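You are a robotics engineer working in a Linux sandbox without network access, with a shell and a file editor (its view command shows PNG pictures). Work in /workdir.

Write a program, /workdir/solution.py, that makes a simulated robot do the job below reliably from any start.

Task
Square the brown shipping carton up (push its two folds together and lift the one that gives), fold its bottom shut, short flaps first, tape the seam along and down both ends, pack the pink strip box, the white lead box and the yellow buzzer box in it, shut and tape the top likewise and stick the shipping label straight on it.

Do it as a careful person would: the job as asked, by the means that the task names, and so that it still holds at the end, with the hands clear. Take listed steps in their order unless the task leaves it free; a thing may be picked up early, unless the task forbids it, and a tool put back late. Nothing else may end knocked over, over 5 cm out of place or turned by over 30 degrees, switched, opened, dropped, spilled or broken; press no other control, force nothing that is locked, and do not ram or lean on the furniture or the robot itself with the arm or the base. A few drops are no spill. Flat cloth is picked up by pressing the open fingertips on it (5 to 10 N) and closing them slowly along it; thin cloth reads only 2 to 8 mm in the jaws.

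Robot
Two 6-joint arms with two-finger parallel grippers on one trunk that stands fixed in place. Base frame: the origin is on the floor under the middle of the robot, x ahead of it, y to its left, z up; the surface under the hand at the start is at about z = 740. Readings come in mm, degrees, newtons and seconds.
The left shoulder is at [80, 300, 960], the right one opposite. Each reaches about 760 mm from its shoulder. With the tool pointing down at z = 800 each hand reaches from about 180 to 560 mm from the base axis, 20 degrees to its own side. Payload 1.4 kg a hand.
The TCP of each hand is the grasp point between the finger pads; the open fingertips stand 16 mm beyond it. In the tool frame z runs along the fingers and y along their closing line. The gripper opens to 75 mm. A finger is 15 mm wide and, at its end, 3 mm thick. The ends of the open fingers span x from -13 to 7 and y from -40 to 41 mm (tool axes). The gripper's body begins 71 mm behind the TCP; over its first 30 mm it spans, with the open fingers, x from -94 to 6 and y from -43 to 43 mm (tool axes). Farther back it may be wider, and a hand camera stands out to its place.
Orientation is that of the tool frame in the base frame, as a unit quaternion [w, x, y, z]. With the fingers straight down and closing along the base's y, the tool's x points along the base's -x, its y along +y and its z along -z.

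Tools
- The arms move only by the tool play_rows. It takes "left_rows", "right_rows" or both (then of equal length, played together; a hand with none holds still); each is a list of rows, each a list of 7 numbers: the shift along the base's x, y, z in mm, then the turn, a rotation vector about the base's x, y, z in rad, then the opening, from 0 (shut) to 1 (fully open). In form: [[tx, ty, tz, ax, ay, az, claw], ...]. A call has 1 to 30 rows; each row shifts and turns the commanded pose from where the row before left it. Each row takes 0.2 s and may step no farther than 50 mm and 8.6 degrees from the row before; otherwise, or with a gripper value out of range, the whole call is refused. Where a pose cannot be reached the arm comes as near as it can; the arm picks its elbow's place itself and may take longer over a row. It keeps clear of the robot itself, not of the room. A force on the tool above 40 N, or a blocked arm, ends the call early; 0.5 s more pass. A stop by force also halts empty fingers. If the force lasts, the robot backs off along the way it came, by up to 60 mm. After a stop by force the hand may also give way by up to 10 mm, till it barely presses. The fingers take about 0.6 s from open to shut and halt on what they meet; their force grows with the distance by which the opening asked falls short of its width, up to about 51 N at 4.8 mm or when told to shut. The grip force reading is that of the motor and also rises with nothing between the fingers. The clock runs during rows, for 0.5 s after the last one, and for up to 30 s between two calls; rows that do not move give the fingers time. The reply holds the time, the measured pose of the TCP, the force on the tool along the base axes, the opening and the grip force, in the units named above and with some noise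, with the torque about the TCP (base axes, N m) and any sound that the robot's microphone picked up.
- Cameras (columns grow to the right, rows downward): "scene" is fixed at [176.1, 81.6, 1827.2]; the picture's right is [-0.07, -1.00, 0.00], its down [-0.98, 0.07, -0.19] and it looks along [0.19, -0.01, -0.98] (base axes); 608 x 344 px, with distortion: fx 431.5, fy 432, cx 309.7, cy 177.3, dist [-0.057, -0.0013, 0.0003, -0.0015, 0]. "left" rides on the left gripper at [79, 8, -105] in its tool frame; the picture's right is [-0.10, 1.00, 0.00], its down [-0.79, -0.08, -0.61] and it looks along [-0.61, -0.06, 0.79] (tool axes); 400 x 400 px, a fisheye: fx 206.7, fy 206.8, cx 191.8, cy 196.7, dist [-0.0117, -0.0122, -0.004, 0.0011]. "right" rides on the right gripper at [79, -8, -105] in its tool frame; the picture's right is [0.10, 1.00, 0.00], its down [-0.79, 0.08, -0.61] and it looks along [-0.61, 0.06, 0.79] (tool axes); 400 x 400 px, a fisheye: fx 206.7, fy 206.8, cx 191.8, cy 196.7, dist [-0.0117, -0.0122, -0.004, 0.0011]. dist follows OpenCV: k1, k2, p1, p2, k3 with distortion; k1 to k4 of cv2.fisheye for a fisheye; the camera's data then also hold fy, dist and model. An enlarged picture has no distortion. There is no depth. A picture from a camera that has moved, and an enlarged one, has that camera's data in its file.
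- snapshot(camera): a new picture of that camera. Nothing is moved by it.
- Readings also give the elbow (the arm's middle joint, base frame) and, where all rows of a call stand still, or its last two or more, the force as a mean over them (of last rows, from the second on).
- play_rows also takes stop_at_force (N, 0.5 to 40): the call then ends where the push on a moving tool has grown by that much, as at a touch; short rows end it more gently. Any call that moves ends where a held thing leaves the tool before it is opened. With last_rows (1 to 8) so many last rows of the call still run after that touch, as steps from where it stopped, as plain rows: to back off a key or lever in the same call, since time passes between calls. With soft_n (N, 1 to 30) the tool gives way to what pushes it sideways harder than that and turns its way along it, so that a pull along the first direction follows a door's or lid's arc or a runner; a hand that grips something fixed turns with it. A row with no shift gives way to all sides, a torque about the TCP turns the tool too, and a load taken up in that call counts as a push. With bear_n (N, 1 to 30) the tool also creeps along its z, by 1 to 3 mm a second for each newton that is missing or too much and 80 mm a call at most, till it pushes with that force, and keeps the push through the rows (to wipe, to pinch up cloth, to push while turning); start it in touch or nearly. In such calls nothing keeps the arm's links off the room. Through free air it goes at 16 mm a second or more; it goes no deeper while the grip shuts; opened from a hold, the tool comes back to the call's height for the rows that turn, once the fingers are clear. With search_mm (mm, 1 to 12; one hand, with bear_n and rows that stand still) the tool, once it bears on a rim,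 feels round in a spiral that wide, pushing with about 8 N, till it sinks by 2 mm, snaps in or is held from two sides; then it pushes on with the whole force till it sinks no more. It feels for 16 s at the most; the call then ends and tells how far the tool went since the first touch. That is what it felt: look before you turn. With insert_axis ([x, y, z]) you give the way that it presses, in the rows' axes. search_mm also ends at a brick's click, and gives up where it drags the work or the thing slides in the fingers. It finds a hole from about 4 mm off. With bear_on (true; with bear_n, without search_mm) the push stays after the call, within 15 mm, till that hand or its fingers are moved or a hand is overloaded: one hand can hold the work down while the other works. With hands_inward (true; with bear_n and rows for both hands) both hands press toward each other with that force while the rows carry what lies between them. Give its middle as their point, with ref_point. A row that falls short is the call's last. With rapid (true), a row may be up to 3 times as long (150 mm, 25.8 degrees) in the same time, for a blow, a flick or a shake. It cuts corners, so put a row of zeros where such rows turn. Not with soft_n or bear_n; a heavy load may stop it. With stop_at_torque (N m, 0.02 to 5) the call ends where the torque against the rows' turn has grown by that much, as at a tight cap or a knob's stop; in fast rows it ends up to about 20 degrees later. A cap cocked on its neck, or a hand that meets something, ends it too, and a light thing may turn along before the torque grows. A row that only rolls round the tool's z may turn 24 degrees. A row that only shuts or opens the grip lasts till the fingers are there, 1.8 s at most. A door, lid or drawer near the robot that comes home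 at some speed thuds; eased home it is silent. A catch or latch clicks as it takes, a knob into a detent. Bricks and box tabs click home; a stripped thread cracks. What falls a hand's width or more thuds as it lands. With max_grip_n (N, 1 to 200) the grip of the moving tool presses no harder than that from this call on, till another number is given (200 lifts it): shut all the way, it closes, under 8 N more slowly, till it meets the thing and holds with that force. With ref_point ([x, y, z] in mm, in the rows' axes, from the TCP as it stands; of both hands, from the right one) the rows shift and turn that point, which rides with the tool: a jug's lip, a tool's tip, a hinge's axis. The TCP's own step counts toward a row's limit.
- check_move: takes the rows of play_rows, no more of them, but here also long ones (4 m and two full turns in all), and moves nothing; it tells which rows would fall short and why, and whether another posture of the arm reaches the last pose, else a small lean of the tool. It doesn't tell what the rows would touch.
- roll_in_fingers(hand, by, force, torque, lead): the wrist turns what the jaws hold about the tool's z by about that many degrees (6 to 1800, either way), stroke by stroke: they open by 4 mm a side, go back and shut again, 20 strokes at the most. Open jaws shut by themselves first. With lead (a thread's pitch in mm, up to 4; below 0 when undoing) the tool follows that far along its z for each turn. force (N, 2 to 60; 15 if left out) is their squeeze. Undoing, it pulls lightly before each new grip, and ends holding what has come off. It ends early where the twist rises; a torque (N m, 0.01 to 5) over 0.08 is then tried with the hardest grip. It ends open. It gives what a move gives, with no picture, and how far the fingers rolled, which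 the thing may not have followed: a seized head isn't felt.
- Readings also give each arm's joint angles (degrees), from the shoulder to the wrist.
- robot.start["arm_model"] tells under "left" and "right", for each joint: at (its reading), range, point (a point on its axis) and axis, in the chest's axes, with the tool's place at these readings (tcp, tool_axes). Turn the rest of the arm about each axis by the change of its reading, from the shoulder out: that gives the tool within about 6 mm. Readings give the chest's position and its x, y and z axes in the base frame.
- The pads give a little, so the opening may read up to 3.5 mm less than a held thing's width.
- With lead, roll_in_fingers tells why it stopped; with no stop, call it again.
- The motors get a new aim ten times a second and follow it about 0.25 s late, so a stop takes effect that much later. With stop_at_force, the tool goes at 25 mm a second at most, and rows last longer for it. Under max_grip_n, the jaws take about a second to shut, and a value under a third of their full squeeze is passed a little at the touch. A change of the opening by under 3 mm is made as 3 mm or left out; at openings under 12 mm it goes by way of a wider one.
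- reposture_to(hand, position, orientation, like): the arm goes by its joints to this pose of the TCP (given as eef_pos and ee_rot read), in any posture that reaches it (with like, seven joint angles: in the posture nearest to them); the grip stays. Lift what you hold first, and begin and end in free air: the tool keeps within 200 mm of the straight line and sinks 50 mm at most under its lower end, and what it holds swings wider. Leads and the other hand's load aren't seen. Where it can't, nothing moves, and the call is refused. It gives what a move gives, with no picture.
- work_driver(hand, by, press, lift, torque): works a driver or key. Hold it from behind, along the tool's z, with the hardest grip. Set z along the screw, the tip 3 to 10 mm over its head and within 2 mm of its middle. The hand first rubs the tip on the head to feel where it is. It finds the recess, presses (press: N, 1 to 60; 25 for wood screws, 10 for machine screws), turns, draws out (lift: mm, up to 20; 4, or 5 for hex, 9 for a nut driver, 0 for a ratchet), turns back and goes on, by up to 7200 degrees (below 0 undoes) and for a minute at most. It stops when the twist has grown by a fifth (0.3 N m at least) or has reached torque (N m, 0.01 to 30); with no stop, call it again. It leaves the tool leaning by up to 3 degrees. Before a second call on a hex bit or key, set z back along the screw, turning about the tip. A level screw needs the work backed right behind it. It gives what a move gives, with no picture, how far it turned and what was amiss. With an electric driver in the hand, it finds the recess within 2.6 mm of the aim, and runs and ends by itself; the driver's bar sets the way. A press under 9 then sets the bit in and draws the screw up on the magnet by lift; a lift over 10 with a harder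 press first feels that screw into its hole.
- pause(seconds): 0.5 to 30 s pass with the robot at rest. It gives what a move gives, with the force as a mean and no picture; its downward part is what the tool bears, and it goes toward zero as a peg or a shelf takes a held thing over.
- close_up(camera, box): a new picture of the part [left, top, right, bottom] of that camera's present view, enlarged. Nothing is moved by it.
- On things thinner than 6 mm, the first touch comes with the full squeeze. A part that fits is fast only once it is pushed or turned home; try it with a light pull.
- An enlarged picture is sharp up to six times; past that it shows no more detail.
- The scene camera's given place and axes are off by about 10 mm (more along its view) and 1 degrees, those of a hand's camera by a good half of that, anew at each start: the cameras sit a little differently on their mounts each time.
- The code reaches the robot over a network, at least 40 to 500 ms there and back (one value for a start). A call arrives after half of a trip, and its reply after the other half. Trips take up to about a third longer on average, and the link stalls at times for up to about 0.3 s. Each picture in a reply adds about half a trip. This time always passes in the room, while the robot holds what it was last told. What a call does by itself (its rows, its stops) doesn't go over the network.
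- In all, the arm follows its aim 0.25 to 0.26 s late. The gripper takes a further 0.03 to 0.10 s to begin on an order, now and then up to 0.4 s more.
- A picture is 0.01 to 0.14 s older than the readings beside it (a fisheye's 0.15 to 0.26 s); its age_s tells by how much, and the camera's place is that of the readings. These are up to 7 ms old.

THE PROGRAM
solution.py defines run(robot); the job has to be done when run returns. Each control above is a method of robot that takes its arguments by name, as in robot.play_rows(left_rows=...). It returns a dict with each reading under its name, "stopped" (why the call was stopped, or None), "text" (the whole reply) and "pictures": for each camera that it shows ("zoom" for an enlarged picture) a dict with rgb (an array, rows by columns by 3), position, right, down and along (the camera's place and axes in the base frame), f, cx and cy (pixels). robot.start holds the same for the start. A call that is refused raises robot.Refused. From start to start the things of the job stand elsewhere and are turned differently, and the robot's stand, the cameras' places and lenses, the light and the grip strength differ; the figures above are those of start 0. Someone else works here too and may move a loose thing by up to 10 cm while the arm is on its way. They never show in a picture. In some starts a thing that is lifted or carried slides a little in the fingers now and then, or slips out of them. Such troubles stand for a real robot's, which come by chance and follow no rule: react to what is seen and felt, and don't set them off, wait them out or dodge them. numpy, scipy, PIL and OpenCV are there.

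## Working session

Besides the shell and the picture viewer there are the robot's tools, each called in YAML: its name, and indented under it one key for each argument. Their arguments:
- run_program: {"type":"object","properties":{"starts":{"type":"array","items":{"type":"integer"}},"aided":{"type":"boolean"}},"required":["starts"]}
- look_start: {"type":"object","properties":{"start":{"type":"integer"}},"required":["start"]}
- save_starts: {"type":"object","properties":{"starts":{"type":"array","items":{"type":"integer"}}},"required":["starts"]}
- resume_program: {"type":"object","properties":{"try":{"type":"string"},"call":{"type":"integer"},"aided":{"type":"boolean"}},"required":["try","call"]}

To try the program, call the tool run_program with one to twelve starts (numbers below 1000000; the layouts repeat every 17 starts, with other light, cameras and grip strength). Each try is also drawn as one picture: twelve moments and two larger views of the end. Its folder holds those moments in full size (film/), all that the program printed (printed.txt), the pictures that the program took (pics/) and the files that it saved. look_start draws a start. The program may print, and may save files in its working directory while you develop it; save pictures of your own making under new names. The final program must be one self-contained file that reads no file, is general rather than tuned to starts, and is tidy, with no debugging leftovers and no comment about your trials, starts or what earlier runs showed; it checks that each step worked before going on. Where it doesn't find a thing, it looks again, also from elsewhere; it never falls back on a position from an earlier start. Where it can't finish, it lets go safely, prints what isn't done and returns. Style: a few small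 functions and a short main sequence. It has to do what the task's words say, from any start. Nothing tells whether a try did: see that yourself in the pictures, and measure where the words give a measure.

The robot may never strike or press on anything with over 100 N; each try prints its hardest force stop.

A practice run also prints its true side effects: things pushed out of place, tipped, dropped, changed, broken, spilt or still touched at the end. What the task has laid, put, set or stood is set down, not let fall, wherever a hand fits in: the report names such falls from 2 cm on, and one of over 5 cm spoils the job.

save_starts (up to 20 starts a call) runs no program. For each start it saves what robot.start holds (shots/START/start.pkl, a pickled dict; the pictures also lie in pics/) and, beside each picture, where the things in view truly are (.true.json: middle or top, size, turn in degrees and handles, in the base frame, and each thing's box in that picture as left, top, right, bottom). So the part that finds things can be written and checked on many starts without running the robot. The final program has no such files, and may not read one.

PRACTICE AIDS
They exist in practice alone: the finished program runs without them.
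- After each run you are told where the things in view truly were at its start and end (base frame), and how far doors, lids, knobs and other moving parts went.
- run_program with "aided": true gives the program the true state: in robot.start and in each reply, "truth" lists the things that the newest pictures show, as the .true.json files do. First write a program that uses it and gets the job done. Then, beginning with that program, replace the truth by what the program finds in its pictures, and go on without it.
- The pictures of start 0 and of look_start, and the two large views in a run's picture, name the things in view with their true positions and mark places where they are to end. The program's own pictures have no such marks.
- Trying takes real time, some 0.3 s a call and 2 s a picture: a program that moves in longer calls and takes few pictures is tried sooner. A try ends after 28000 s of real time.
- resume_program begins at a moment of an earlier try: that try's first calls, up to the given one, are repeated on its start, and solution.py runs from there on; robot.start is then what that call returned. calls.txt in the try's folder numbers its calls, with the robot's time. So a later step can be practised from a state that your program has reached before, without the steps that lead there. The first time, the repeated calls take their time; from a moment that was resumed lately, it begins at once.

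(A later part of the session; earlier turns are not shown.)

```bash
cd /workdir && cat fin/rig.py && cat fin/hands.py && cat fin/dev.py
```

```text
from kin import *
from cam import *
from plan import *

JOINT_LAG = vec(0.3, 1.0, 0.9, 0.7, 0.9, 0.6)
JOINT_GIVE = vec(0.06, 0.085, 0.06, 0.42, 0.65, 0.5)
JOINT_SPRING = np.radians(vec(80, 80, 80, 10, 10, 10))
MOST_TRIM = vec(3.5, 3.5, 3.5, 14, 14, 8)
TIP = vec(-3, 0, 16)


class Failed(Exception):
    """A step of the job did not work."""


def check(fine, what):
    if not fine:
        raise Failed(what)


def weight_torques(hand, q):
    """Rough torque (N m) of the arm's own weight about each joint."""
    T, points, directions = chain(hand, q)
    masses = vec(1.3, 0.9, 0.45, 0.35, 0.55, 0.1)
    places = np.vstack([(points[1:4] + points[2:5]) / 2, apply(T, [(-44, 0, -150), (-44, 0, -90), (70, 0, -110)])])
    first = [0, 0, 1, 2, 3, 4]
    moments = np.array([masses[k:] @ (places[k:] - points[j]) for j, k in enumerate(first)])
    return 0.00981 * (moments[:, 0] * directions[:, 1] - moments[:, 1] * directions[:, 0])


class Arm:
    """One arm: its calibration, its aim, the push it keeps up and what was last commanded."""

    def __init__(self, hand, reply):
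        self.hand = hand
        self.offset, self.mount = np.zeros(6), np.eye(4)
        self.claw = min(1.0, reply[hand + '_grip_width'] / 75)
        self.least_width, self.adrift = 0.0, False
        self.carry(None)
        self.read(reply)
        self.rest_here(reply)

    def carry(self, name, grip=np.eye(4), spheres=(), weight=0.0, middle=(0, 0, 0), point=None):
        """Note what the hand holds with this grip: spheres round it, its weight, its middle and its working point."""
        back = inv(grip)
        self.load, self.hold, self.held = name, grip, [(*apply(back, sphere[:3]), sphere[3]) for sphere in spheres]
        self.weight, self.weight_at, self.point = weight, apply(back, middle), TIP if point is None else apply(back, point)

    def rest_here(self, reply):
        """At the start and after a stop, the commanded pose is the measured one."""
        self.sent = read_pose(reply, self.hand)
        self.push, self.lead, self.trim = np.zeros(3), np.zeros(6), np.zeros(6)
        self.aim = self.at()

    def read(self, reply):
        self.q = read_joints(reply, self.hand)
        self.width, self.force = reply[self.hand + '_grip_width'], np.array(reply[self.hand + '_wrist_force'])

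    def error(self, q):
        return self.offset + JOINT_GIVE * weight_torques(self.hand, q)

    def strain(self):
        """Degrees by which the joints trail their command beyond friction."""
        trail = joints_for(self.hand, self.sent)[0] - self.q
        return trail - np.clip(trail, -JOINT_LAG, JOINT_LAG)

    def at(self):
        """Where the tool truly is."""
        return chain(self.hand, self.q + self.error(self.q) - JOINT_GIVE * JOINT_SPRING * self.strain())[0]

    def motor_joints(self, T):
        q = joints_for(self.hand, T)[0]
        return q - self.error(q)

    def margin(self, T):
        q, free = joints_for(self.hand, T)
        q = q - self.offset
        return min((q - JOINT_LOW).min(), (JOINT_HIGH - q).min()) + min(0.0, free + 2)

    def comfort(self, T):
        """Like margin, but it also shuns a nearly straight elbow, which is weak and ill calibrated."""
        return min(self.margin(T), (joints_for(self.hand, T)[0][2] - 34) / 2)

    def effort(self, q, push):
        """Extra joint angles that make the tool push with this force and bear its load."""
        T, points, directions = chain(self.hand, q)
        moments = np.cross(apply(T, self.point) - points, push) + np.cross(apply(T, self.weight_at) - points, self.weight * Z)
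        return (moments * directions).sum(1) / 1000 * (1 / JOINT_SPRING + JOINT_GIVE)

    def command(self, T, push):
        """The pose to command, led a little so that joint friction does not leave the tool behind."""
        q = self.motor_joints(T)
        self.lead = np.clip(self.lead + np.clip(4 * (q - self.motor_joints(self.aim)), -1.2, 1.2), -JOINT_LAG, JOINT_LAG)
        self.aim, self.push = T, push
        return self.pose_for(q + self.lead + self.trim + self.effort(q, push))

    def pose_for(self, q):
        return chain(self.hand, np.clip(q, JOINT_LOW + 0.7, JOINT_HIGH - 0.7))[0]

    def row(self, T):
        step = np.r_[T[:3, 3] - self.sent[:3, 3], rotvec(T[:3, :3] @ self.sent[:3, :3].T), self.claw]
        self.sent, self.least_width = T, 0.0 if self.claw else self.least_width
        return step.tolist()


class Rig:
    def __init__(self, robot):
        self.robot, self.reply = robot, robot.start
        self.arms = {hand: Arm(hand, robot.start) for hand in SIDE}
        self.blocks, self.things, self.scene_shift = {}, {}, np.eye(4)
        self.moved = self.corners_bent = False
        self.scene = self.edge = self.wall = self.carton = self.last_seen = self.gun_home = None

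    def take(self, reply):
        self.reply = reply
        for arm in self.arms.values():
            arm.read(reply)

    def send(self, commands, restarts=300, **options):
        """Play commanded poses, one a row; steps that are too long for a row are split. Tells whether nothing stopped them."""
        check(restarts, 'an arm cannot get any farther')
        fine = {h: [self.arms[h].sent] for h in commands}
        for goals in zip(*commands.values()):
            starts = [poses[-1] for poses in fine.values()]
            parts = int(max(max(gap(a, b) / vec(48, 8.3)) for a, b in zip(starts, goals))) + 1
            for poses, a, b in zip(fine.values(), starts, goals):
                poses += [blend(a, b, (k + 1) / parts) for k in range(parts)]
        for i in range(1, len(poses), 30):
            self.take(self.robot.play_rows(**{h + '_rows': [self.arms[h].row(T) for T in fine[h][i:i + 30]] for h in fine}, **options))
            stop, self.moved = self.reply['stopped'] or '', True
            short = re.findall(r'(left|right) hand out of reach.*?row (\d+).*?short by ([\d.]+)', self.reply['text'])
            slipped = [h for h, arm in self.arms.items() if arm.width < arm.least_width]
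            log('STOP', stop, short, slipped) if stop or short or slipped else 0  #D
            if 'left the tool' in stop and not slipped:
                row = min(i + int(re.search(r'row (\d+)', stop)[1]), len(poses) - 1)
                rest = {h: fine[h][row:] if h in fine else [arm.sent] * (len(poses) - row) for h, arm in self.arms.items()}
                for h, arm in self.arms.items():
                    arm.sent = read_pose(self.reply, h)
                return self.send(rest, restarts - 1, **options)
            for arm in self.arms.values() if stop else ():
                arm.rest_here(self.reply)
            check(not slipped, 'something slipped out of the fingers')
            if stop:
                return False
            if short:
                row = i + int(short[0][1])
                for h in fine:
                    self.arms[h].sent = fine[h][row - 1]
                for h, _, missing in short:
                    before, aim = fine[h][row - 2:row]
                    self.arms[h].sent, self.arms[h].adrift = blend(aim, before, min(1, float(missing) / max(1, gap(aim, before)[0]))), True
                return row < len(poses) and self.send({h: fine[h][row:] for h in fine}, restarts - 1, **options)
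        return True

    def anchor(self, hand):
        """After a row that fell short the commanded pose is not known; this sets it anew, in free air."""
        arm = self.arms[hand]
        x, y, z, w = Rotation.from_matrix(arm.sent[:3, :3]).as_quat()
        with suppress(self.robot.Refused):
            self.take(self.robot.reposture_to(hand=hand, position=arm.sent[:3, 3].tolist(), orientation=[w, x, y, z], like=list(self.reply[hand + '_joint angles'])))
            arm.adrift = False
        log('ANCHOR', hand, arm.adrift, joints_for(hand, arm.sent)[0] - arm.q, self.reply['text'][:200])  #D

    def move(self, paths, claw=None, push=None, speed=100.0, spin=25.0, rest=0, **options):
        """Both hands pass their poses together, at mm and degrees a second at most, and build up a push."""
        size = max(len(p) if isinstance(p, list) else 1 for p in paths.values())

        def spread(first, values):
            values = [first] + (values if isinstance(values, list) else [values])
            return values + values[-1:] * (size + 1 - len(values))
        pushes = {h: spread(self.arms[h].push, (push or {}).get(h, self.arms[h].push)) for h in paths}
        paths = {h: spread(self.arms[h].aim, p) for h, p in paths.items()}
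        seconds = [max(max(*(gap(paths[h][k], paths[h][k + 1]) / vec(speed, spin)),
                           np.linalg.norm(pushes[h][k + 1] - pushes[h][k]) / 20, 1e-4) for h in paths) for k in range(size)]
        clock = np.r_[0, np.cumsum(seconds)]
        marks = np.interp(np.linspace(0, clock[-1], int(np.ceil(clock[-1] / 0.2)) + 1)[1:], clock, np.arange(size + 1))
        marks = [(min(int(m), size - 1), m - min(int(m), size - 1)) for m in list(marks) + [size] * rest]
        commands = {}
        for h, p in paths.items():
            arm, f = self.arms[h], pushes[h]
            arm.claw = (claw or {}).get(h, arm.claw)
            poses = [blend(p[k], p[k + 1], s) for k, s in marks]
            worst = min(poses, key=arm.margin)
            log('UNREACHABLE', h, worst[:3, 3], joints_for(h, worst)) if arm.margin(worst) < 0 else 0  #D
            check(arm.margin(worst) > min(0, arm.margin(arm.aim)) - 9, 'the %s hand cannot reach its place' % h)
            commands[h] = [arm.command(T, f[k] + s * (f[k + 1] - f[k])) for T, (k, s) in zip(poses, marks)]
        return self.send(commands, **options)

    def room(self, hand, skip=()):
        """A function that tells how far spheres of this arm keep from everything known."""
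        other = self.arms['left' if hand == 'right' else 'right']
        others = whole_arm(other.hand, other.aim, other.width, other.held)
        blocks = FIXED + [b for name, b in self.blocks.items() if name not in skip]
        return lambda spheres: clearance(spheres, blocks, others)

    def travel(self, hand, goal, claw=None, speed=170, spin=35):
        """A planned move through free air."""
        arm = self.arms[hand]
        width = max(arm.width, 75 * (claw or 0))
        way, free = plan_path(joints_for(hand, arm.aim)[0], joints_for(hand, goal)[0], lambda q: balls(hand, q, width, arm.held), self.room(hand))
        log('TIGHT', hand, free, goal[:3, 3]) if free < 0 else 0  #D
        if self.move({hand: [chain(hand, q)[0] for q in way]}, None if claw is None else {hand: claw}, speed=speed, spin=spin) and arm.adrift:
            self.anchor(hand)

    def settle(self, *hands, within=2.0, tries=3):
        """Small corrections in free air until the tools are at their aims."""
        for _ in range(tries):
            commands = {}
            for h in hands:
                arm = self.arms[h]
                if np.linalg.norm(apply(arm.at(), arm.point) - apply(arm.aim, arm.point)) > within:
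                    goal = arm.motor_joints(arm.aim)
                    held = arm.trim + arm.effort(goal, arm.push)
                    miss, pull = goal - arm.q, joints_for(h, arm.sent)[0] - held - arm.q
                    way = np.sign(miss)
                    lead = way * np.clip(way * pull, 0.7 * JOINT_LAG, 3 * JOINT_LAG)
                    arm.lead = np.where(np.abs(miss) > 0.15, lead, pull - miss)
                    commands[h] = [arm.pose_for(goal + arm.lead + held)]
            if not commands:
                break
            self.send(commands)

    def firm(self, paths, push=None, bearing=None, limit=1.0, **options):
        """Like move, but after each pose the command is led by what the tools lag, except along a bearing direction."""
        for goals in zip(*paths.values()):
            if not self.move(dict(zip(paths, goals)), push=push, **options):
                return False
            for h in paths:
                arm, free = self.arms[h], (bearing or {}).get(h, np.zeros(3))
                off = apply(arm.at(), arm.point) - apply(arm.aim, arm.point)
                miss = arm.motor_joints(shifted(arm.aim, free * (free @ off))) - arm.q
                arm.trim = np.clip(arm.trim + 0.8 * (miss - np.clip(miss, -0.3, 0.3)), -limit * MOST_TRIM, limit * MOST_TRIM)
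        return True

    def relax(self, *hands):
        for h in hands:
            self.arms[h].trim = np.zeros(6)

    def grip(self, claw, **options):
        for h, opening in claw.items():
            self.arms[h].claw = opening
        return self.send({h: [self.arms[h].sent] for h in claw}, **options)

    def look(self, camera, box=None):
        """A picture, taken at rest, with the camera's corrected pose."""
        if self.moved and camera in self.arms:
            self.take(self.robot.pause(seconds=0.5))
            self.moved = False
        if box is None:
            reply = self.robot.snapshot(camera=camera)
        else:
            reply = self.robot.close_up(camera=camera, box=[int(b) for b in box])
        view = View(reply['pictures'][camera if box is None else 'zoom'])
        view.camera, view.given = camera, view.T
        view.arms = {h: copy.copy(arm) for h, arm in self.arms.items()}
        view.truth, view.time = reply.get('truth'), self.reply['time']  #D
        self.correct(view)
        return view

    def correct(self, view):
        if view.camera in view.arms:
            arm = view.arms[view.camera]
            view.T = arm.at() @ inv(chain(arm.hand, arm.q)[0]) @ view.given @ arm.mount
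        else:
            view.T = self.scene_shift @ view.given
from rig import *

ROLLER = vec(141.5, -50.5, 0)
SHORT_FOLD = [(150, 40, 52, 26, 15), (105, 40, 52, 26, 15), (85, 40, 50, 26, 15), (70, 38, 44, 28, 15), (60, 22, 24, 32, 8), (56, 8, -3, 38, 3), (60, 0, -27, 42, 0)]


def tool(p, z, x=None, y=None, point=TIP):
    """Tool pose with the fingertips at p and the fingers along z."""
    R = axes(z, x=x, y=y)
    return pose(np.asarray(p, float) - R @ point, R)


def slanted(azimuth, tilt):
    """The direction that leans from straight down toward an azimuth."""
    return turn(Z, azimuth) @ turn(Y, -tilt) @ -Z


def aimed(p, azimuth, tilt, roll=0):
    fingers = slanted(azimuth, tilt)
    return tool(p, fingers, x=turn(fingers, roll) @ -Z)


def azimuth_of(v):
    return np.degrees(np.arctan2(v[1], v[0]))


def natural(hand, p, tilt):
    """The hand leaning away from its shoulder."""
    return aimed(p, azimuth_of(p - arm_base(hand)), tilt)


def seam_frame(x, y, z, swivel=0):
    """Frame of a carton's opening: x along the seam to the right, y away from the robot."""
    return pose((x, y, z), turn(Z, swivel - 90))


def end_tool(S, hand, p, slope, lean=0):
    """A hand that reaches in from its own end of the opening S, jaws across the seam; p's x counts toward that end."""
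    end = -SIDE[hand]
    R = turn(X, lean) @ axes(slanted(0, -end * slope), x=vec(end, 0, -1))
    return S @ pose(vec(*p) * (end, 1, 1) - R @ TIP, R)


def short_tool(S, hand, stage):
    """A hand on its way to folding the short flap at its end."""
    return end_tool(S, hand, SHORT_FOLD[stage][:3], *SHORT_FOLD[stage][3:])


def fold_tools(F, angle, out=(0, 0), up=0):
    """Both hands on the two folds of the lying carton, whose walls stand at this angle; F lies under its lower wall."""
    astride = np.interp(angle, (45, 86), (0, 1))
    fold = vec(111 + out[1] - 7 * astride, -25, 7 + up + 5 * astride) + turn(Y, -angle) @ (150, 0, 0)
    right = tool(fold, slanted(0, -30 - angle / 8), x=-Y, point=TIP + (0, 9, 0))
    return {'left': F @ tool((-115 - out[0], -25, 2 + up), slanted(0, 35), x=-Y), 'right': F @ about(fold, right[:3, 1], -10) @ right}


def lip_tool(S, off, deep=22):
    """The left hand's jaws round the upper flap of a lying carton, coming from above and from the left."""
    along, across = turn(X, -28) @ -Z, turn(X, -28) @ Y
    return S @ pose((0, 77, 77) + along * deep + across * off, axes(along * np.cos(0.66) + X * np.sin(0.66), x=-X))


def hang_tool(S):
    """The left hand that holds the standing carton by its far flap."""
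    return S @ pose((0, 77, 55), axes(slanted(0, 38), x=-X))


def wall_tool(S, angle, off=10, z=-20):
    """The left hand's far finger outside the left wall, which stands at this angle."""
    p = vec(-110, 75, z) + turn(Z, angle) @ (-100, off, 0)
    return end_tool(S, 'left', (-p[0], p[1] - 38, z), 48)


def flap_tool(S, angle=0, height=54, out=88):
    """The left hand's fingers astride the far flap, which is folded by this angle."""
    return about(apply(S, (0, 77, 0)), S[:3, 0], angle) @ end_tool(S, 'left', (out, 77, height), 69)


def bridge_tool(S, p):
    """The right hand lying over both short flaps."""
    return S @ tool(p, slanted(194, 47), x=turn(Z, 14) @ (-1, 0, 1))


def near_tool(S, angle, height):
    """The open right hand's near fingertip on the near flap, which is folded by this angle."""
    return end_tool(S, 'right', vec(-25, -39, 0) + turn(X, -angle) @ (0, -5, height), 34)


def corner_tool(S, hand, out=0, shy=0):
    """Open jaws round an upright edge of the carton: the far left one, or the near right one, where shy keeps the hand off the robot's trunk."""
    end, swivel = -SIDE[hand], azimuth_of(S[:3, 1])
    outward = unit((end, -end, 0))
    azimuth, twist, tilt = (45 - 0.75 * swivel, 12 - 0.5 * swivel, 48) if hand == 'left' else (20 - 0.6 * swivel + 25 * shy, -8, 48 - 13 * shy)
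    return S @ tool(vec(end * 114, -end * 79, -26) + outward * (out - 21), slanted(azimuth_of(-outward) + azimuth, tilt), y=-turn(Z, twist + 90) @ outward)


def clamp_tool(K, hand, out=0):
    """Open fingertips on an end wall of the carton whose middle is K."""
    end = -SIDE[hand]
    R = turn(X, -33) @ axes((-end * np.cos(0.244), np.sin(0.244), 0), x=Y)
    return K @ pose(vec(end * (114 + out), -25, 8) - R @ TIP, R)


def gun_at(S, along, height, lean):
    """Pose of the tape gun whose roller is at this place over the seam and which runs to the left."""
    R = turn(Y, lean) @ np.column_stack([-Z, X, -Y])
    return S @ pose((along, 0, height) - R @ ROLLER, R)


def side_tool(S, p):
    """The left hand reaching onto the carton from its far side."""
    return aimed(apply(S, p), azimuth_of(S[:3, 1]) - 143, 60, -60)


def box_grip(size, off, tilt, deep=17):
    return tool((-off, 0, size[2] / 2 - deep), slanted(0, tilt), x=X)


def label_grip(azimuth, pitch, deep=14):
    return tool((deep - 57, 0, 0), slanted(azimuth, 90 - pitch), y=Z)


GRIP_TO_TAPE = tool((-42, -17, -5), slanted(0, 15), x=X, point=np.zeros(3))
import pickle, os, time, traceback, sys
np.set_printoptions(precision=1,suppress=True,linewidth=200)
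_logf=open('log.txt','w'); _trf=open('trace.txt','w'); DEV={'n':0,'G':np.eye(4),'look':0,'step':''}
def log(*a): print(*a,file=_logf,flush=True)
def status(rig,tag='',hands=SIDE):
    for h in hands:
        a=rig.arms[h]; T=a.at()
        log('  ',tag,'t%.0f'%rig.reply['time'],h[0],'at',T[:3,3],'err',T[:3,3]-a.aim[:3,3],'%.1fdeg'%gap(T,a.aim)[1],'F',a.force,'w',a.width)
class Counted:
    def __init__(s,robot): s.__dict__.update(_r=robot,start=robot.start,Refused=robot.Refused)
    def __getattr__(s,k):
        f=getattr(s._r,k)
        def g(**a):
            if k=='play_rows' and FILM and not a.pop('whole',0):
                n=len(a.get('left_rows') or a['right_rows'])
                for i in range(0,n,FILM):
                    r=g(whole=1,**{q:x[i:i+FILM] if q.endswith('rows') else x for q,x in a.items()}); spy(RIG[0],r)
                    if r['stopped']: break
                return r
            DEV['n']+=1; r=f(**a)
            if k in('play_rows','pause') and RIG:
                w=sys._getframe(1); st=[]
                while w: st.append('%s:%d'%(w.f_code.co_name,w.f_lineno)); w=w.f_back
                print(DEV['n'],'t%.1f'%r['time'],len(a.get('left_rows') or a.get('right_rows') or []),'<'.join(x.split(':')[0] for x in st[1:4]),*['| %s q %s trail %s F %s w %.1f g %.0f'%(h[0],read_joints(r,h),joints_for(h,RIG[0].arms[h].sent)[0]-read_joints(r,h),np.r_[r[h+'_wrist_force'],100*np.array(r[h+'_torque'])],r[h+'_grip_width'],r[h+'_grasp_force']) for h in SIDE if h+'_rows' in a],r['stopped'] or '',file=_trf,flush=True)
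            for l in r['text'].split('\n'):
                if 'hear' in l and 'rip' not in l: log('     HEARD',l[:100])
            return r
        return g
RIG=[]
def spy(rig,r=None,tag=''):
    rig.moved=False
    for a in rig.arms.values(): a.read(r or rig.reply)
    V=close_up(rig,vec(380,0,840),260)+[rig.look(h) for h in SIDE if h[0] in SPY]; T=truths(V); c=rig.carton and true_carton(T,rig.carton,DEV['G']); keep('spy',V)
    P=[apply(inv(under(c) if abs(c.S[2,1])>0.7 else c.S),apply(a.at(),a.point)).round() if c else a.at()[:3,3].round() for a in rig.arms.values()]
    log('     spy',tag,DEV['look'],c and show(c),'L',P[0],rig.arms['left'].force.round(),'R',P[1],rig.arms['right'].force.round())
def truths(views): return {t['name'].replace('brown shipping carton','c').strip():t for v in views for t in v.truth or []}
def true_things(T):
    o={k.split()[0]:pose(t['centre'],turn(Z,t['yaw'])) for k,t in T.items() if 'box' in k}
    if 'c inside' in T: t=T['c inside']; R=turn(Z,t['yaw']); o['flat']=pose(vec(*t['top'][:2],745)+44.5*R[:,1]+77*R[:,0],R)
    if 'red tape gun' in T: t=T['red tape gun']; o['gun']=pose(t['centre'],turn(Z,t['yaw']))
    if 'shipping label' in T: t=T['shipping label']; o['label']=pose(t['centre'],turn(Z,t['yaw']+90))
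    return o
def yaw_of(T): return np.degrees(np.arctan2(T[1,0],T[0,0]))
def miss(k,F,T):
    p=180 if k in BOXES else 360
    return '%s %s'%(k,None) if F is None else '%s %s %.0f'%(k,F[:2,3].round(),yaw_of(F))+('' if T is None else ' err %s %.1f'%(F[:2,3]-(DEV['G']@T)[:2,3],(yaw_of(F)-yaw_of(DEV['G']@T)+p/2)%p-p/2))
def keep(name,views,**extra):
    os.makedirs('looks',exist_ok=True); DEV['look']+=1
    V=[{**{k:x for k,x in v.__dict__.items() if k not in('colours','free')},'arms':{h:a.__dict__ for h,a in v.arms.items()}} for v in views]
    pickle.dump(dict(extra,views=V,G=DEV['G'],step=DEV['step'],n=DEV['n']),open('looks/%03d_%s.pkl'%(DEV['look'],name),'wb'))
def align(rig,views,F):
    keep('survey',views); T=true_things(truths(views)); ks=[k for k in F if F[k] is not None and k in T and gap(F[k],T[k])[0]<60]
    if len(ks)>2:
        A=np.array([F[k][:3,3] for k in ks]); B=np.array([T[k][:3,3] for k in ks]); a,b=A.mean(0),B.mean(0)
        R=turn(Z,np.degrees(np.arctan2(np.cross(B-b,A-a)[:,2].sum(),((A-a)*(B-b))[:,:2].sum()))); DEV['G']=pose((a-R@b)*(1,1,0),R)
    log('edge %.0f wall %.0f'%(rig.edge,rig.wall),'|'.join(miss(k,F[k],T.get(k)) for k in F))
def noted(rig,name,views,F):
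    log('   #%d'%(DEV['look']+1),'t%.0f'%rig.reply['time'],miss(name,F,true_things(truths(views)).get(name)),[v.camera[0] for v in views]); keep(name,views,found=F,near=rig.things.get(name),thing=name)
def cparts(th):
    c,s=np.cos(np.radians(th)),np.sin(np.radians(th)); P={}
    for n,p,h in (('front',(-75*c,-75*s-2),50.5),('back',(75*c,75*s+2),50.5),('left',(-110-2*s,2*c),46.5),('right',(110+2*s,-2*c),46.5)):
        P['c %s wall'%n if n!='front' else 'c']=('centre',vec(p[0],0,p[1]))
        P['c %s bottom flap'%n]=('pivot',vec(p[0],-h,p[1])); P['c %s top flap'%n]=('pivot',vec(p[0],h,p[1]))
    return P
def true_carton(T,guess,G):
    top=guess.angles['other']>45; last=DEV.setdefault('angles',{})
    last.update({k:t['now'] for k,t in T.items() if 'now' in t})
    th=next((T[k]['now'] if k!='c back wall' else 180-T[k]['now'] for k in ('c left wall','c right wall','c back wall') if k in T),last.get('th',2)); last['th']=th
    P=cparts(th); ks=[k for k in P if k in T]
    if len(ks)<3: return None
    A=[P[k][1] for k in ks]; B=[vec(*T[k][P[k][0]]) for k in ks]; a,b=np.mean(A,0),np.mean(B,0)
    A=[p-a for p in A]; B=[p-b for p in B]
    for k in ks:
        if 'flap' in k and k.split()[1] in('front','back'):
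            A.append(X*60*(1 if k in('c back bottom flap','c front top flap') else -1)); B.append(60*vec(*T[k]['axis']))
    R=Rotation.align_vectors(np.array(B),np.array(A))[0].as_matrix(); K=G@pose(b-R@a,R)
    sx=1 if K[:3,0]@guess.S[:3,0]>0 else -1; z=Y*(1 if top else -1); y=np.cross(z,X*sx)
    S=K@pose(z*50.5,np.column_stack([X*sx,y,z])); e='top' if top else 'bottom'
    names=dict(far='back' if y[2]>0 else 'front',near='front' if y[2]>0 else 'back',right='right' if sx>0 else 'left',left='left' if sx>0 else 'right')
    c=Carton(S,walls=180-th if top else th,other=guess.angles['other'],**{k:last.get('c %s %s flap'%(n,e),0) for k,n in names.items()})
    c.legs=[last.get('c %s %s flap'%(n,'bottom' if top else 'top'),0) for n in names.values()]; return c
def show(c): return '%s yaw %.1f tip %.0f '%(c.S[:3,3],yaw_of(c.S)+90,np.degrees(np.arccos(min(1,max(abs(c.S[2,2]),abs(c.S[2,1]))))))+' '.join('%s=%.0f'%(k[0],a) for k,a in c.angles.items() if k!='other')
def tracked(rig,views,guess,loose,c,fit):
    T=truths(views); true=true_carton(T,c,DEV['G']); tag='   #%d t%.0f %s'%(DEV['look']+1,rig.reply['time'],''.join(v.camera[0] for v in views))
    keep('carton',views,guess=(guess.S,guess.angles),loose=loose,true=true and (true.S,true.angles,true.legs),blocks=dict(rig.blocks),found=(c.S,c.angles))
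    log(tag,show(c),'fit %.2f'%fit,'| off' if true else '',*([c.S[:2,3]-true.S[:2,3],'%.1f'%(yaw_of(c.S)-yaw_of(true.S)),' '.join('%s%+.0f'%(k[0],a-true.angles[k]) for k,a in c.angles.items() if abs(a-true.angles[k])>4),'tip %s'%show(true).split('tip ')[1].split()[0]] if true else []))
def peek(rig,*cams):
    r=[rig.look(c) for c in cams]; return r,truths(r)
def gunlog(rig,S,tag):
    R=rig.arms['right']; s=''
    if tag in('ready','first half','down'):
        V,T=peek(rig,'right','scene'); keep('gun_held',V,grip=R.hold,S=S); g=T.get('red tape gun')
        if g: s='grip off %s'%apply(inv(R.at()@inv(R.hold)),apply(DEV['G'],g['centre']))
    log('    ',tag,'roller',apply(inv(S),apply(R.at(),R.point)),'F',S[:3,:3].T@R.force,'w',R.width,s)
def boxlog(rig):
    V,T=peek(rig,'left'); keep('packed',V,S=rig.carton.S)
    log('     boxes',*['%s %s %.0f tilt %s'%(k[:5],apply(inv(rig.carton.S)@DEV['G'],t['centre']).round(),t['yaw'],t.get('tilt')) for k,t in T.items() if 'box' in k])
def labellog(rig,tag):
    V,T=peek(rig,'right','scene'); keep('label_'+tag,V,S=rig.carton.S); t=T.get('shipping label'); R=rig.arms['right']
    log('     label',tag,t and (apply(inv(rig.carton.S)@DEV['G'],t['centre']).round(),'yaw',t['yaw']+yaw_of(DEV['G'])-yaw_of(rig.carton.S),'tilt',t.get('tilt')),'w',R.width)
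def pack_state(rig):
    d={k:v for k,v in rig.__dict__.items() if k not in('robot','arms','scene','carton','reply','last_seen')}
    return dict(rig=d,arms={h:a.__dict__ for h,a in rig.arms.items()},scene=rig.scene and {k:v for k,v in rig.scene.__dict__.items() if k not in('arms','colours','free')},carton=rig.carton and (rig.carton.S,rig.carton.angles),dev=dict(DEV))
def run_dev(robot):
    rig=Rig(Counted(robot)); first=0; RIG.append(rig)
    if RESUME:
        s=pickle.load(open('/workdir/runs/%s/ck%02d.pkl'%RESUME,'rb')); first=RESUME[1]; rig.__dict__.update(s['rig']); DEV.update(s['dev'])
        for h in SIDE: rig.arms[h].__dict__.update(s['arms'][h])
        rig.scene=View.__new__(View); rig.scene.__dict__.update(s['scene']); rig.last_seen=rig.carton=s['carton'] and Carton(s['carton'][0],**s['carton'][1])
    try:
        for k,(step,_) in enumerate(STEPS):
            if first<=k<=LAST:
                DEV['step']='%02d_%s'%(k,step.__name__); log('== %d %s call %d t%.0f'%(k,step.__name__,DEV['n'],rig.reply['time'])); pickle.dump(pack_state(rig),open('ck%02d.pkl'%k,'wb')); attempt(rig,step)
        log('DONE t%.0f'%rig.reply['time']); pickle.dump(pack_state(rig),open('ck%02d.pkl'%(min(LAST,len(STEPS))+1),'wb')); log('call',DEV['n'])
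    except Failed as e: log('FAILED',e,'call',DEV['n'])
    except Exception: log('CRASH',traceback.format_exc()[-900:])
run=run_dev
```

```bash
cd /workdir && cat fin/world.py && cat fin/mask.py fin/cam.py && cat L.py
```

```text
from hands import *
from cal import *
from track import *

PARK = (12, -18, 105, 65, 0, 0)
LOOKS = [(15, 12, 163, -62, -64, -85), (-61, 25, 145, -74, 38, -85), (-25, 51, 45, 62, -22, -107), (-64, 22, 72, 76, 36, -89),
         (-36, 17, 99, 49, -1, -27), (-14, 16, 100, 39, 0, 0), (-61, 54, 58, 75, 41, -16), (-28, 39, 46, 72, 8, 88),
         (-58, 26, 69, 77, 10, 103), (-64, -2, 160, -52, 44, 72), (5, 15, 158, -73, -58, 92), (21, -15, 135, 29, -60, 107),
         (9, -1, 120, 46, 1, 17)]
UNKNOWN_ROOM = {'things': (pose((0, 0, TABLE)), (2000, 2000, 78)), 'wall': (pose((0, 990, 1000)), (2000, 500, 1000)),
                'leaflet': (pose((510, 0, TABLE), turn(Y, 30)) @ pose((200, 0, 150)), (200, 420, 170))}
BULK = {'flat': ((0, 0, 0), FLAT), 'gun': ((0, 0, 0), vec(307, 125, 58)), 'label': ((13, 0, -38), vec(142, 118, 78)),
        **{name: ((0, 0, 0), size) for name, size in BOXES.items()}}
NONE = np.zeros(3)
FAIR_FIT = 0.06


def go_to_posture(rig, hand, q=PARK):
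    side = SIDE[hand]
    rig.travel(hand, chain(hand, vec(*q) * (side, 1, 1, 1, side, side))[0], 1, speed=220, spin=40)


def close_up(rig, point, radius):
    """The scene camera's enlarged picture of a place, in a list that is empty if it does not see the place."""
    middle, size = rig.scene.project(point), vec(*rig.scene.rgb.shape[1::-1])
    half = size / size[1] * radius * scale_at(rig.scene, point)
    low, high = (middle - half).clip(0, size), (middle + half).clip(0, size)
    return [rig.look('scene', np.r_[low, high])] if (high - low > half).all() else []


def glance(rig, point, radius=190):
    """Pictures of a place from all the cameras that face it, except those of hands that are bent by pressing."""
    views = close_up(rig, point, radius)
    for hand, arm in rig.arms.items():
        sight = apply(inv(arm.at()), point) - (79, 0, -105)
        if unit(sight) @ (-0.61, 0, 0.79) > 0.5 and np.linalg.norm(sight) < 560 and np.linalg.norm(arm.push) < 10 and not arm.adrift:
            views.append(rig.look(hand))
    return views


def look_round(rig, hands, postures=LOOKS):
    views = []
    for hand in hands:
        for q in postures:
            go_to_posture(rig, hand, q)
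            views.append(rig.look(hand))
        go_to_posture(rig, hand)
    return views


def remember(rig, name, T):
    shift, size = BULK[name]
    rig.things[name], rig.blocks[name] = T, (T @ pose(shift), size / 2)
    return T


def free_hands(rig):
    return [hand for hand, arm in rig.arms.items() if not arm.held and not arm.push.any() and (arm.claw > 0 or arm.width < 1)]


def bring_camera(rig, hand, point, facing=Z):
    """Bring a hand's camera to where it sees a place that faces this way."""
    def viewpoint(way):
        sight = slanted(*way[:2])
        R = axes(sight, x=turn(sight, way[2]) @ -Z) @ turn(Y, 18)
        return pose(point - way[3] * sight - R @ (79, 0, -105), R)
    ways = itertools.product(range(-180, 180, 20), (15, 35, 50, 62), (0, -40, 40, -80, 80), (230, 280, 340))
    way, value = choose(ways, lambda w: 25 * (1 + slanted(*w[:2]) @ facing) + 0.02 * w[3], lambda w: ease(rig, hand, [viewpoint(w)], solid(rig), 75))
    log('camera', hand, way, '%.0f %.2f' % (value, -slanted(*way[:2]) @ facing))  #D
    if value > 0:
        rig.travel(hand, viewpoint(way), 1)


def searches(rig, near, radius):
    """Pictures for finding a thing, ever more thoroughly, each with the pose round which to search."""
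    if near is not None:
        yield glance(rig, near[:3, 3], radius), near
        for hand in sorted(free_hands(rig), key=lambda hand: -SIDE[hand] * near[1, 3])[:1]:
            bring_camera(rig, hand, near[:3, 3])
            yield glance(rig, near[:3, 3], radius + 110), near
    views = look_round(rig, free_hands(rig), LOOKS[2:9]) + [rig.look('scene')]
    yield views, near
    yield views, None


def locate(rig, name):
    """Look at a thing again; if it is not where it was, look for it from elsewhere."""
    for views, near in searches(rig, rig.things.get(name), 200 if name in ('flat', 'gun') else 130):
        T = FINDERS[name](rig, views, near)
        noted(rig, name, views, T)  #D
        if T is not None:
            return remember(rig, name, T)
    raise Failed('cannot find the ' + name)


def survey(rig):
    """Look round with all cameras, calibrate the robot by what they see, and find the room and the things."""
    rig.blocks = dict(UNKNOWN_ROOM)
    for hand in SIDE:
        go_to_posture(rig, hand)
    rig.scene = rig.look('scene')
    views = [rig.scene]
    for place in ((740, 100, 880), (740, -100, 880), (390, 30, 745), (560, -380, 800), (450, 300, 770)):
        views += close_up(rig, vec(*place), 150)
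    views += look_round(rig, SIDE)
    marks = calibrate(rig, [view for view in views if view.camera == 'scene' or np.abs(view.arms[view.camera].strain()).max() < 1.5])
    for arm in rig.arms.values():
        arm.aim = arm.at()
    rig.edge, rig.wall = find_table(views)
    rig.blocks = {'wall': (pose((0, rig.wall + 500, 1000)), (2000, 500, 1000)), 'leaflet': find_leaflet(marks)}
    for name, find in FINDERS.items():
        T = find(rig, views, None)
        if T is not None:
            remember(rig, name, T)
    align(rig, views, dict(rig.things))  #D
    for name in FINDERS.keys() - rig.things.keys():
        locate(rig, name)
    rig.last_seen = flat_carton(rig.things.pop('flat'))
    note_carton(rig, rig.last_seen)
    del rig.blocks['flat']


def note_carton(rig, carton):
    rig.carton, rig.blocks['carton'] = carton, carton.block()
    return carton.S


def see_carton(rig, *loose, **angles):
    """Measure where the carton is, and those of its angles that may have changed."""
    guess = rig.carton.changed(**angles)
    note_carton(rig, guess)
    views = glance(rig, guess.block()[0][:3, 3])
    carton, fit = track(views, guess, loose)
    tracked(rig, views, guess, loose, carton, fit)  #D
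    if fit <= FAIR_FIT and len(views) > 1:
        carton, fit = track(views[:1], guess, loose)
        tracked(rig, views[:1], guess, loose, carton, fit)  #D
        fit -= 0.2
    check(fit > FAIR_FIT, 'the carton is not as it should be')
    rig.last_seen = carton
    return note_carton(rig, carton)


def find_carton(rig):
    """Search for the carton, which may be as it was last seen, as it was meant to be, or flat."""
    for views, near in searches(rig, rig.carton.block()[0], 260):
        flat = find_flat(rig, views, None) if near is None and rig.last_seen.lies() else None
        guesses = [rig.carton, rig.last_seen] if flat is None else [flat_carton(flat)]
        loose = [('walls',) if guess.lies() else FLAPS + ('walls',) * (guess.angles['other'] == 0) for guess in guesses]
        carton, fit = max((track(views, *way) for way in zip(guesses, loose)), key=lambda found: found[1])
        tracked(rig, views, guesses[0], loose[0], carton, fit)  #D
        if fit > 2 * FAIR_FIT:
            rig.last_seen = carton
            return note_carton(rig, carton)
    raise Failed('cannot find the carton')


def solid(rig, *skip):
    return FIXED + [block for name, block in rig.blocks.items() if name not in skip]


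def ease(rig, hand, poses, blocks, width=30, held=()):
    """The least of the degrees that the joints keep from their ends and of the millimetres that the hand keeps from blocks."""
    least = np.inf
    for T in poses:
        least = min(least, rig.arms[hand].comfort(T))
        if least > -5:
            spheres = balls(hand, joints_for(hand, T)[0], width, held)
            least = min(least, clearance(spheres, blocks[1:]) + 6, clearance(spheres[4:], blocks[:1]) + 6)
    return least


def choose(options, cost, worth, enough=10):
    """The option whose worth, counted up to what is enough, most exceeds its cost; and that worth."""
    best = (-np.inf, None, None)
    for option in sorted(options, key=cost):
        if enough - cost(option) <= best[0]:
            break
        value = min(enough, worth(option))
        best = max(best, (value - cost(option), option, value), key=lambda b: b[0])
    return best[1:]


def site(rig, usual, poses, swivels=(0,), further=lambda S, blocks: np.inf):
    """The place near the usual one at which a carton stands free and the hands best take their poses; and a test for places that will do."""
    blocks = solid(rig, 'carton', *BOXES)

    def worth(S):
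        rim = np.vstack([a + (np.roll(a, 1, 0) - a) * s for a in Carton(S, **usual.angles).corners() for s in (0, 0.5)])
        room = min(clearance(np.c_[rim, np.zeros(len(rim))], blocks[1:]) - 4, rim[:, 0].mean() - rig.edge - 70, further(S, blocks))
        room = room if usual.lies() else min(room, rim[:, 0].min() - rig.edge + 38)
        return room if room < -15 else min(room, *(ease(rig, hand, own, blocks) for hand, own in poses(S).items()))
    changes = itertools.product(range(-80, 61, 10), range(-80, 61, 20), swivels)
    change, value = choose(changes, lambda c: 0.05 * np.linalg.norm(vec(*c) * (1, 1, 2)), lambda c: worth(slid(usual.S, c)))
    log('site', change, 'worth %.0f' % value)  #D
    goal = slid(usual.S, change)
    return goal, lambda S: (gap(S, goal) < vec(9, 3)).all() or (gap(S, goal) < vec(32, 9)).all() and worth(S) > value - 6


def reach(rig, poses, claw, *loose):
    """Bring the hands to their poses near the carton; they follow if it turns out to have moved."""
    for _ in range(4):
        S = rig.carton.S
        for hand, T in poses(S).items():
            rig.travel(hand, T, claw[hand] if isinstance(claw, dict) else claw)
        rig.settle(*poses(S))
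        if (gap(S, see_carton(rig, *loose)) < vec(14, 7)).all():
            return rig.carton.S
    raise Failed('the carton does not stay in place')


def reach_thing(rig, hand, name, hover, claw):
    """Bring a hand to its pose near a thing and look again; gives the thing's pose, or None if it has moved."""
    T = rig.things[name]
    rig.travel(hand, T @ hover, claw)
    rig.settle(hand)
    seen = locate(rig, name)
    if name in BOXES and seen[:3, 0] @ T[:3, 0] < 0:
        seen = remember(rig, name, slid(seen, (0, 0, 180)))
    return seen if (gap(T, seen) < vec(14, 10)).all() else None


def lift(rig, *hands, by=45 * Z):
    """Take hands off their work; one that is far out leans as it rises, so that it stays within reach."""
    def raised(arm, lean):
        T = shifted(arm.aim, by)
        return about(T[:3, 3], np.cross(T[:3, 3] - arm_base(arm.hand), Z), lean * by[2]) @ T
    leans = {hand: choose((0, 0.07, 0.14, 0.2), lambda lean: 15 * lean, lambda lean: rig.arms[hand].comfort(raised(rig.arms[hand], lean)), 5)[0] for hand in hands}
    rig.relax(*hands)
    rig.move({hand: raised(rig.arms[hand], leans[hand]) for hand in hands}, push=dict.fromkeys(hands, NONE))


def arrived(rig, hand):
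    """Whether a hand that went down got to its aim, rather than onto something."""
    arm = rig.arms[hand]
    off = arm.at()[:3, 3] - arm.aim[:3, 3]
    log('    arrived', off)  #D
    return off[2] < 7 and np.hypot(*off[:2]) < 9
from rig import *

FINGER_HULL = np.array([(7, 0, 16), (-13, 0, 16), (7, 4, 16), (-13, 4, 16), (7, 34, -58), (7, 0, -62), (-80, 0, -62), (-80, 34, -58)])
CUBE = np.array([(x, y, z) for x in (-1, 1) for y in (-1, 1) for z in (-1, 1)], float)


def arm_hulls(arm):
    """Corner points of convex pieces that cover an arm and what it holds."""
    T = arm.at()
    points = chain(arm.hand, joints_for(arm.hand, T)[0])[1]
    hand = [(FINGER_HULL + (0, arm.width / 2, 0)) * (1, s, 1) for s in (1, -1)]
    hand += [CUBE * (51, 66, 25) + (-43, 0, -85), CUBE * (36, 36, 48) + (-44, 0, -155)]
    hand += [sphere[:3] + 0.95 * sphere[3] * CUBE for sphere in arm.held]
    stalk = [CUBE * (50, 9, 9) + (30, 0, -120), CUBE * 16 + (79, 8 * SIDE[arm.hand], -105)]
    links = [np.vstack([a + 30 * CUBE, b + 30 * CUBE]) for a, b in zip(points[1:4], points[2:5])]
    return [apply(T, p) for p in hand], [apply(T, p) for p in stalk] + links


def painted(view, bodies):
    """The mask of convex bodies, each given by its corners."""
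    mask = np.zeros(view.rgb.shape[:2], np.uint8)
    for corners in bodies:
        px = view.project(np.vstack([a + (corners - a) * s for a in corners for s in (0, 0.25, 0.5)]))
        px = px[np.isfinite(px).all(1)].clip(-3000, 3000)
        if len(px) > 2:
            cv2.fillConvexPoly(mask, cv2.convexHull(px.round().astype(np.int32)), 1)
    return mask


def open_part(view):
    """The part of a picture that the robot's own arms leave free."""
    hulls = {hand: arm_hulls(arm) for hand, arm in view.arms.items()}
    mask = painted(view, [corners for hand, (near, far) in hulls.items() for corners in near + far * (hand != view.camera)])
    if view.model == 'fisheye':
        rows, columns = np.indices(mask.shape)
        mask[(np.hypot(columns - view.c[0], rows - view.c[1]) > view.f[0]) | (rows > 330)] = 1
    return 1 - cv2.dilate(mask, np.ones((5, 5), np.uint8))


def resample(view, image, points, outside=0):
    """The values of a picture-sized array at a grid of points in space."""
    px = np.nan_to_num(view.project(points), nan=-9).clip(-9, 9999).astype(np.float32)
    return cv2.remap(image, px[..., 0], px[..., 1], cv2.INTER_LINEAR, borderValue=outside)


def lattice(F, half, step):
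    """A grid of points in the x-y plane of the frame F; columns follow x and rows y."""
    xs, ys = (np.arange(-h, h + step / 2, step) for h in half)
    return F[:3, 3] + xs[None, :, None] * F[:3, 0] + ys[:, None, None] * F[:3, 1]
from kin import *


class View:
    """A picture with its lens and its pose T (camera to base frame)."""

    def __init__(self, picture):
        self.rgb = np.ascontiguousarray(picture['rgb'])
        u, _, vt = np.linalg.svd(np.column_stack([picture[k] for k in ('right', 'down', 'along')]))
        self.T = pose(picture['position'], u @ vt)
        self.f = vec(picture['f'], picture.get('fy', picture['f']))
        self.c = vec(picture['cx'], picture['cy'])
        self.model, self.dist = picture.get('model'), np.asarray(picture.get('dist', []), float)

    def project(self, points, T=None):
        """Pixels of points in the base frame; nan where the lens cannot see them."""
        p = apply(inv(self.T if T is None else T), points)
        side = np.maximum(np.hypot(p[..., 0], p[..., 1]), 1e-9)
        angle, k = np.arctan2(side, p[..., 2]), self.dist
        if self.model == 'fisheye':
            a = angle ** 2
            r = angle * (1 + a * (k[0] + a * (k[1] + a * (k[2] + a * k[3]))))
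            xy = p[..., :2] * np.where(angle < 1.25, r / side, np.nan)[..., None]
        else:
            xy = p[..., :2] / np.where(angle < 1.05, p[..., 2], np.nan)[..., None]
            if len(k):
                x, y = xy[..., 0], xy[..., 1]
                a = x * x + y * y
                g = 1 + a * (k[0] + a * (k[1] + a * k[4]))
                xy = np.stack([x * g + 2 * k[2] * x * y + k[3] * (a + 2 * x * x),
                               y * g + 2 * k[3] * x * y + k[2] * (a + 2 * y * y)], -1)
        return xy * self.f + self.c

    def rays(self, pixels):
        """Unit directions in the base frame through these pixels."""
        px = np.asarray(pixels, float).reshape(-1, 1, 2)
        K = np.array([[self.f[0], 0, self.c[0]], [0, self.f[1], self.c[1]], [0, 0, 1]])
        undo = cv2.fisheye.undistortPoints if self.model == 'fisheye' else cv2.undistortPoints
        xy = undo(px, K, self.dist if len(self.dist) else np.zeros(5)).reshape(-1, 2)
        d = np.column_stack([xy, np.ones(len(xy))]) @ self.T[:3, :3].T
        return d / np.linalg.norm(d, axis=1, keepdims=True)

    def on_level(self, pixels, z):
        """Where the rays through these pixels meet the height z."""
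        d = self.rays(pixels)
        return self.T[:3, 3] + d * ((z - self.T[2, 3]) / d[:, 2])[:, None]
import sys,pickle,glob,json,os,time,re,types
def log(*a): print(*a)
for _f in os.environ.get('MODS','kin cam plan rig mask cal see things carton hands').split():
    if os.path.exists('/workdir/fin/%s.py'%_f): exec(compile(re.sub(r'^from [a-z]+ import \*$','',open('/workdir/fin/%s.py'%_f).read(),flags=re.M),'/workdir/fin/%s.py'%_f,'exec'))
np.set_printoptions(precision=2,suppress=True,linewidth=200)
_l=open('/workdir/lib.py').read(); exec(_l[_l.index('def lastrun'):_l.index('HP=')]); exec(_l[_l.index('def load'):])
def layout(n):
    T={}
    for f in glob.glob('/workdir/shots/%d/pics/*.true.json'%(n%17)):
        for t in json.load(open(f))['things']: T[t['name']]=t
    return T
def things(V): return {t['name']:t for v in V for t in v.truth or []}
def fake_rig(V):
    r=Rig.__new__(Rig); r.arms={h:copy.copy(a) for h,a in V[0].arms.items()}; r.scene_shift=np.eye(4); r.blocks={}
    r.robot=types.SimpleNamespace(start={'pictures':{'scene':{'position':next(v for v in V if v.camera=='scene').given[:3,3]}}}); return r
def calviews(d):
    V=load(d+'/cal.pkl'); Ts,P,errs,sh=pickle.load(open(d+'/fit.pkl','rb')); rig=fake_rig(V); rig.scene_shift=sh
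    for v in V:
        for h,a in v.arms.items(): a.offset,a.mount=errs[h]
        rig.correct(v)
    G=pose(R=turn(Z,(errs['left'][0][0]+errs['right'][0][0])/2))
    return V,P,G
CAL=sorted(glob.glob('/workdir/runs/09[89]_*')+['/workdir/runs/097_start%d'%n for n in (1,5,8)],key=lambda d:int(d.split('start')[1]))
def look(run,n):
    s=pickle.load(open(glob.glob('/workdir/runs/%s*/looks/%03d_*'%(run,n))[0],'rb')); V=[]
    for d in s['views']:
        v=View.__new__(View); v.__dict__.update(d); v.arms={}
        for h,a in d['arms'].items(): v.arms[h]=Arm.__new__(Arm); v.arms[h].__dict__.update(a)
        V.append(v)
    s['views']=V; return s
```

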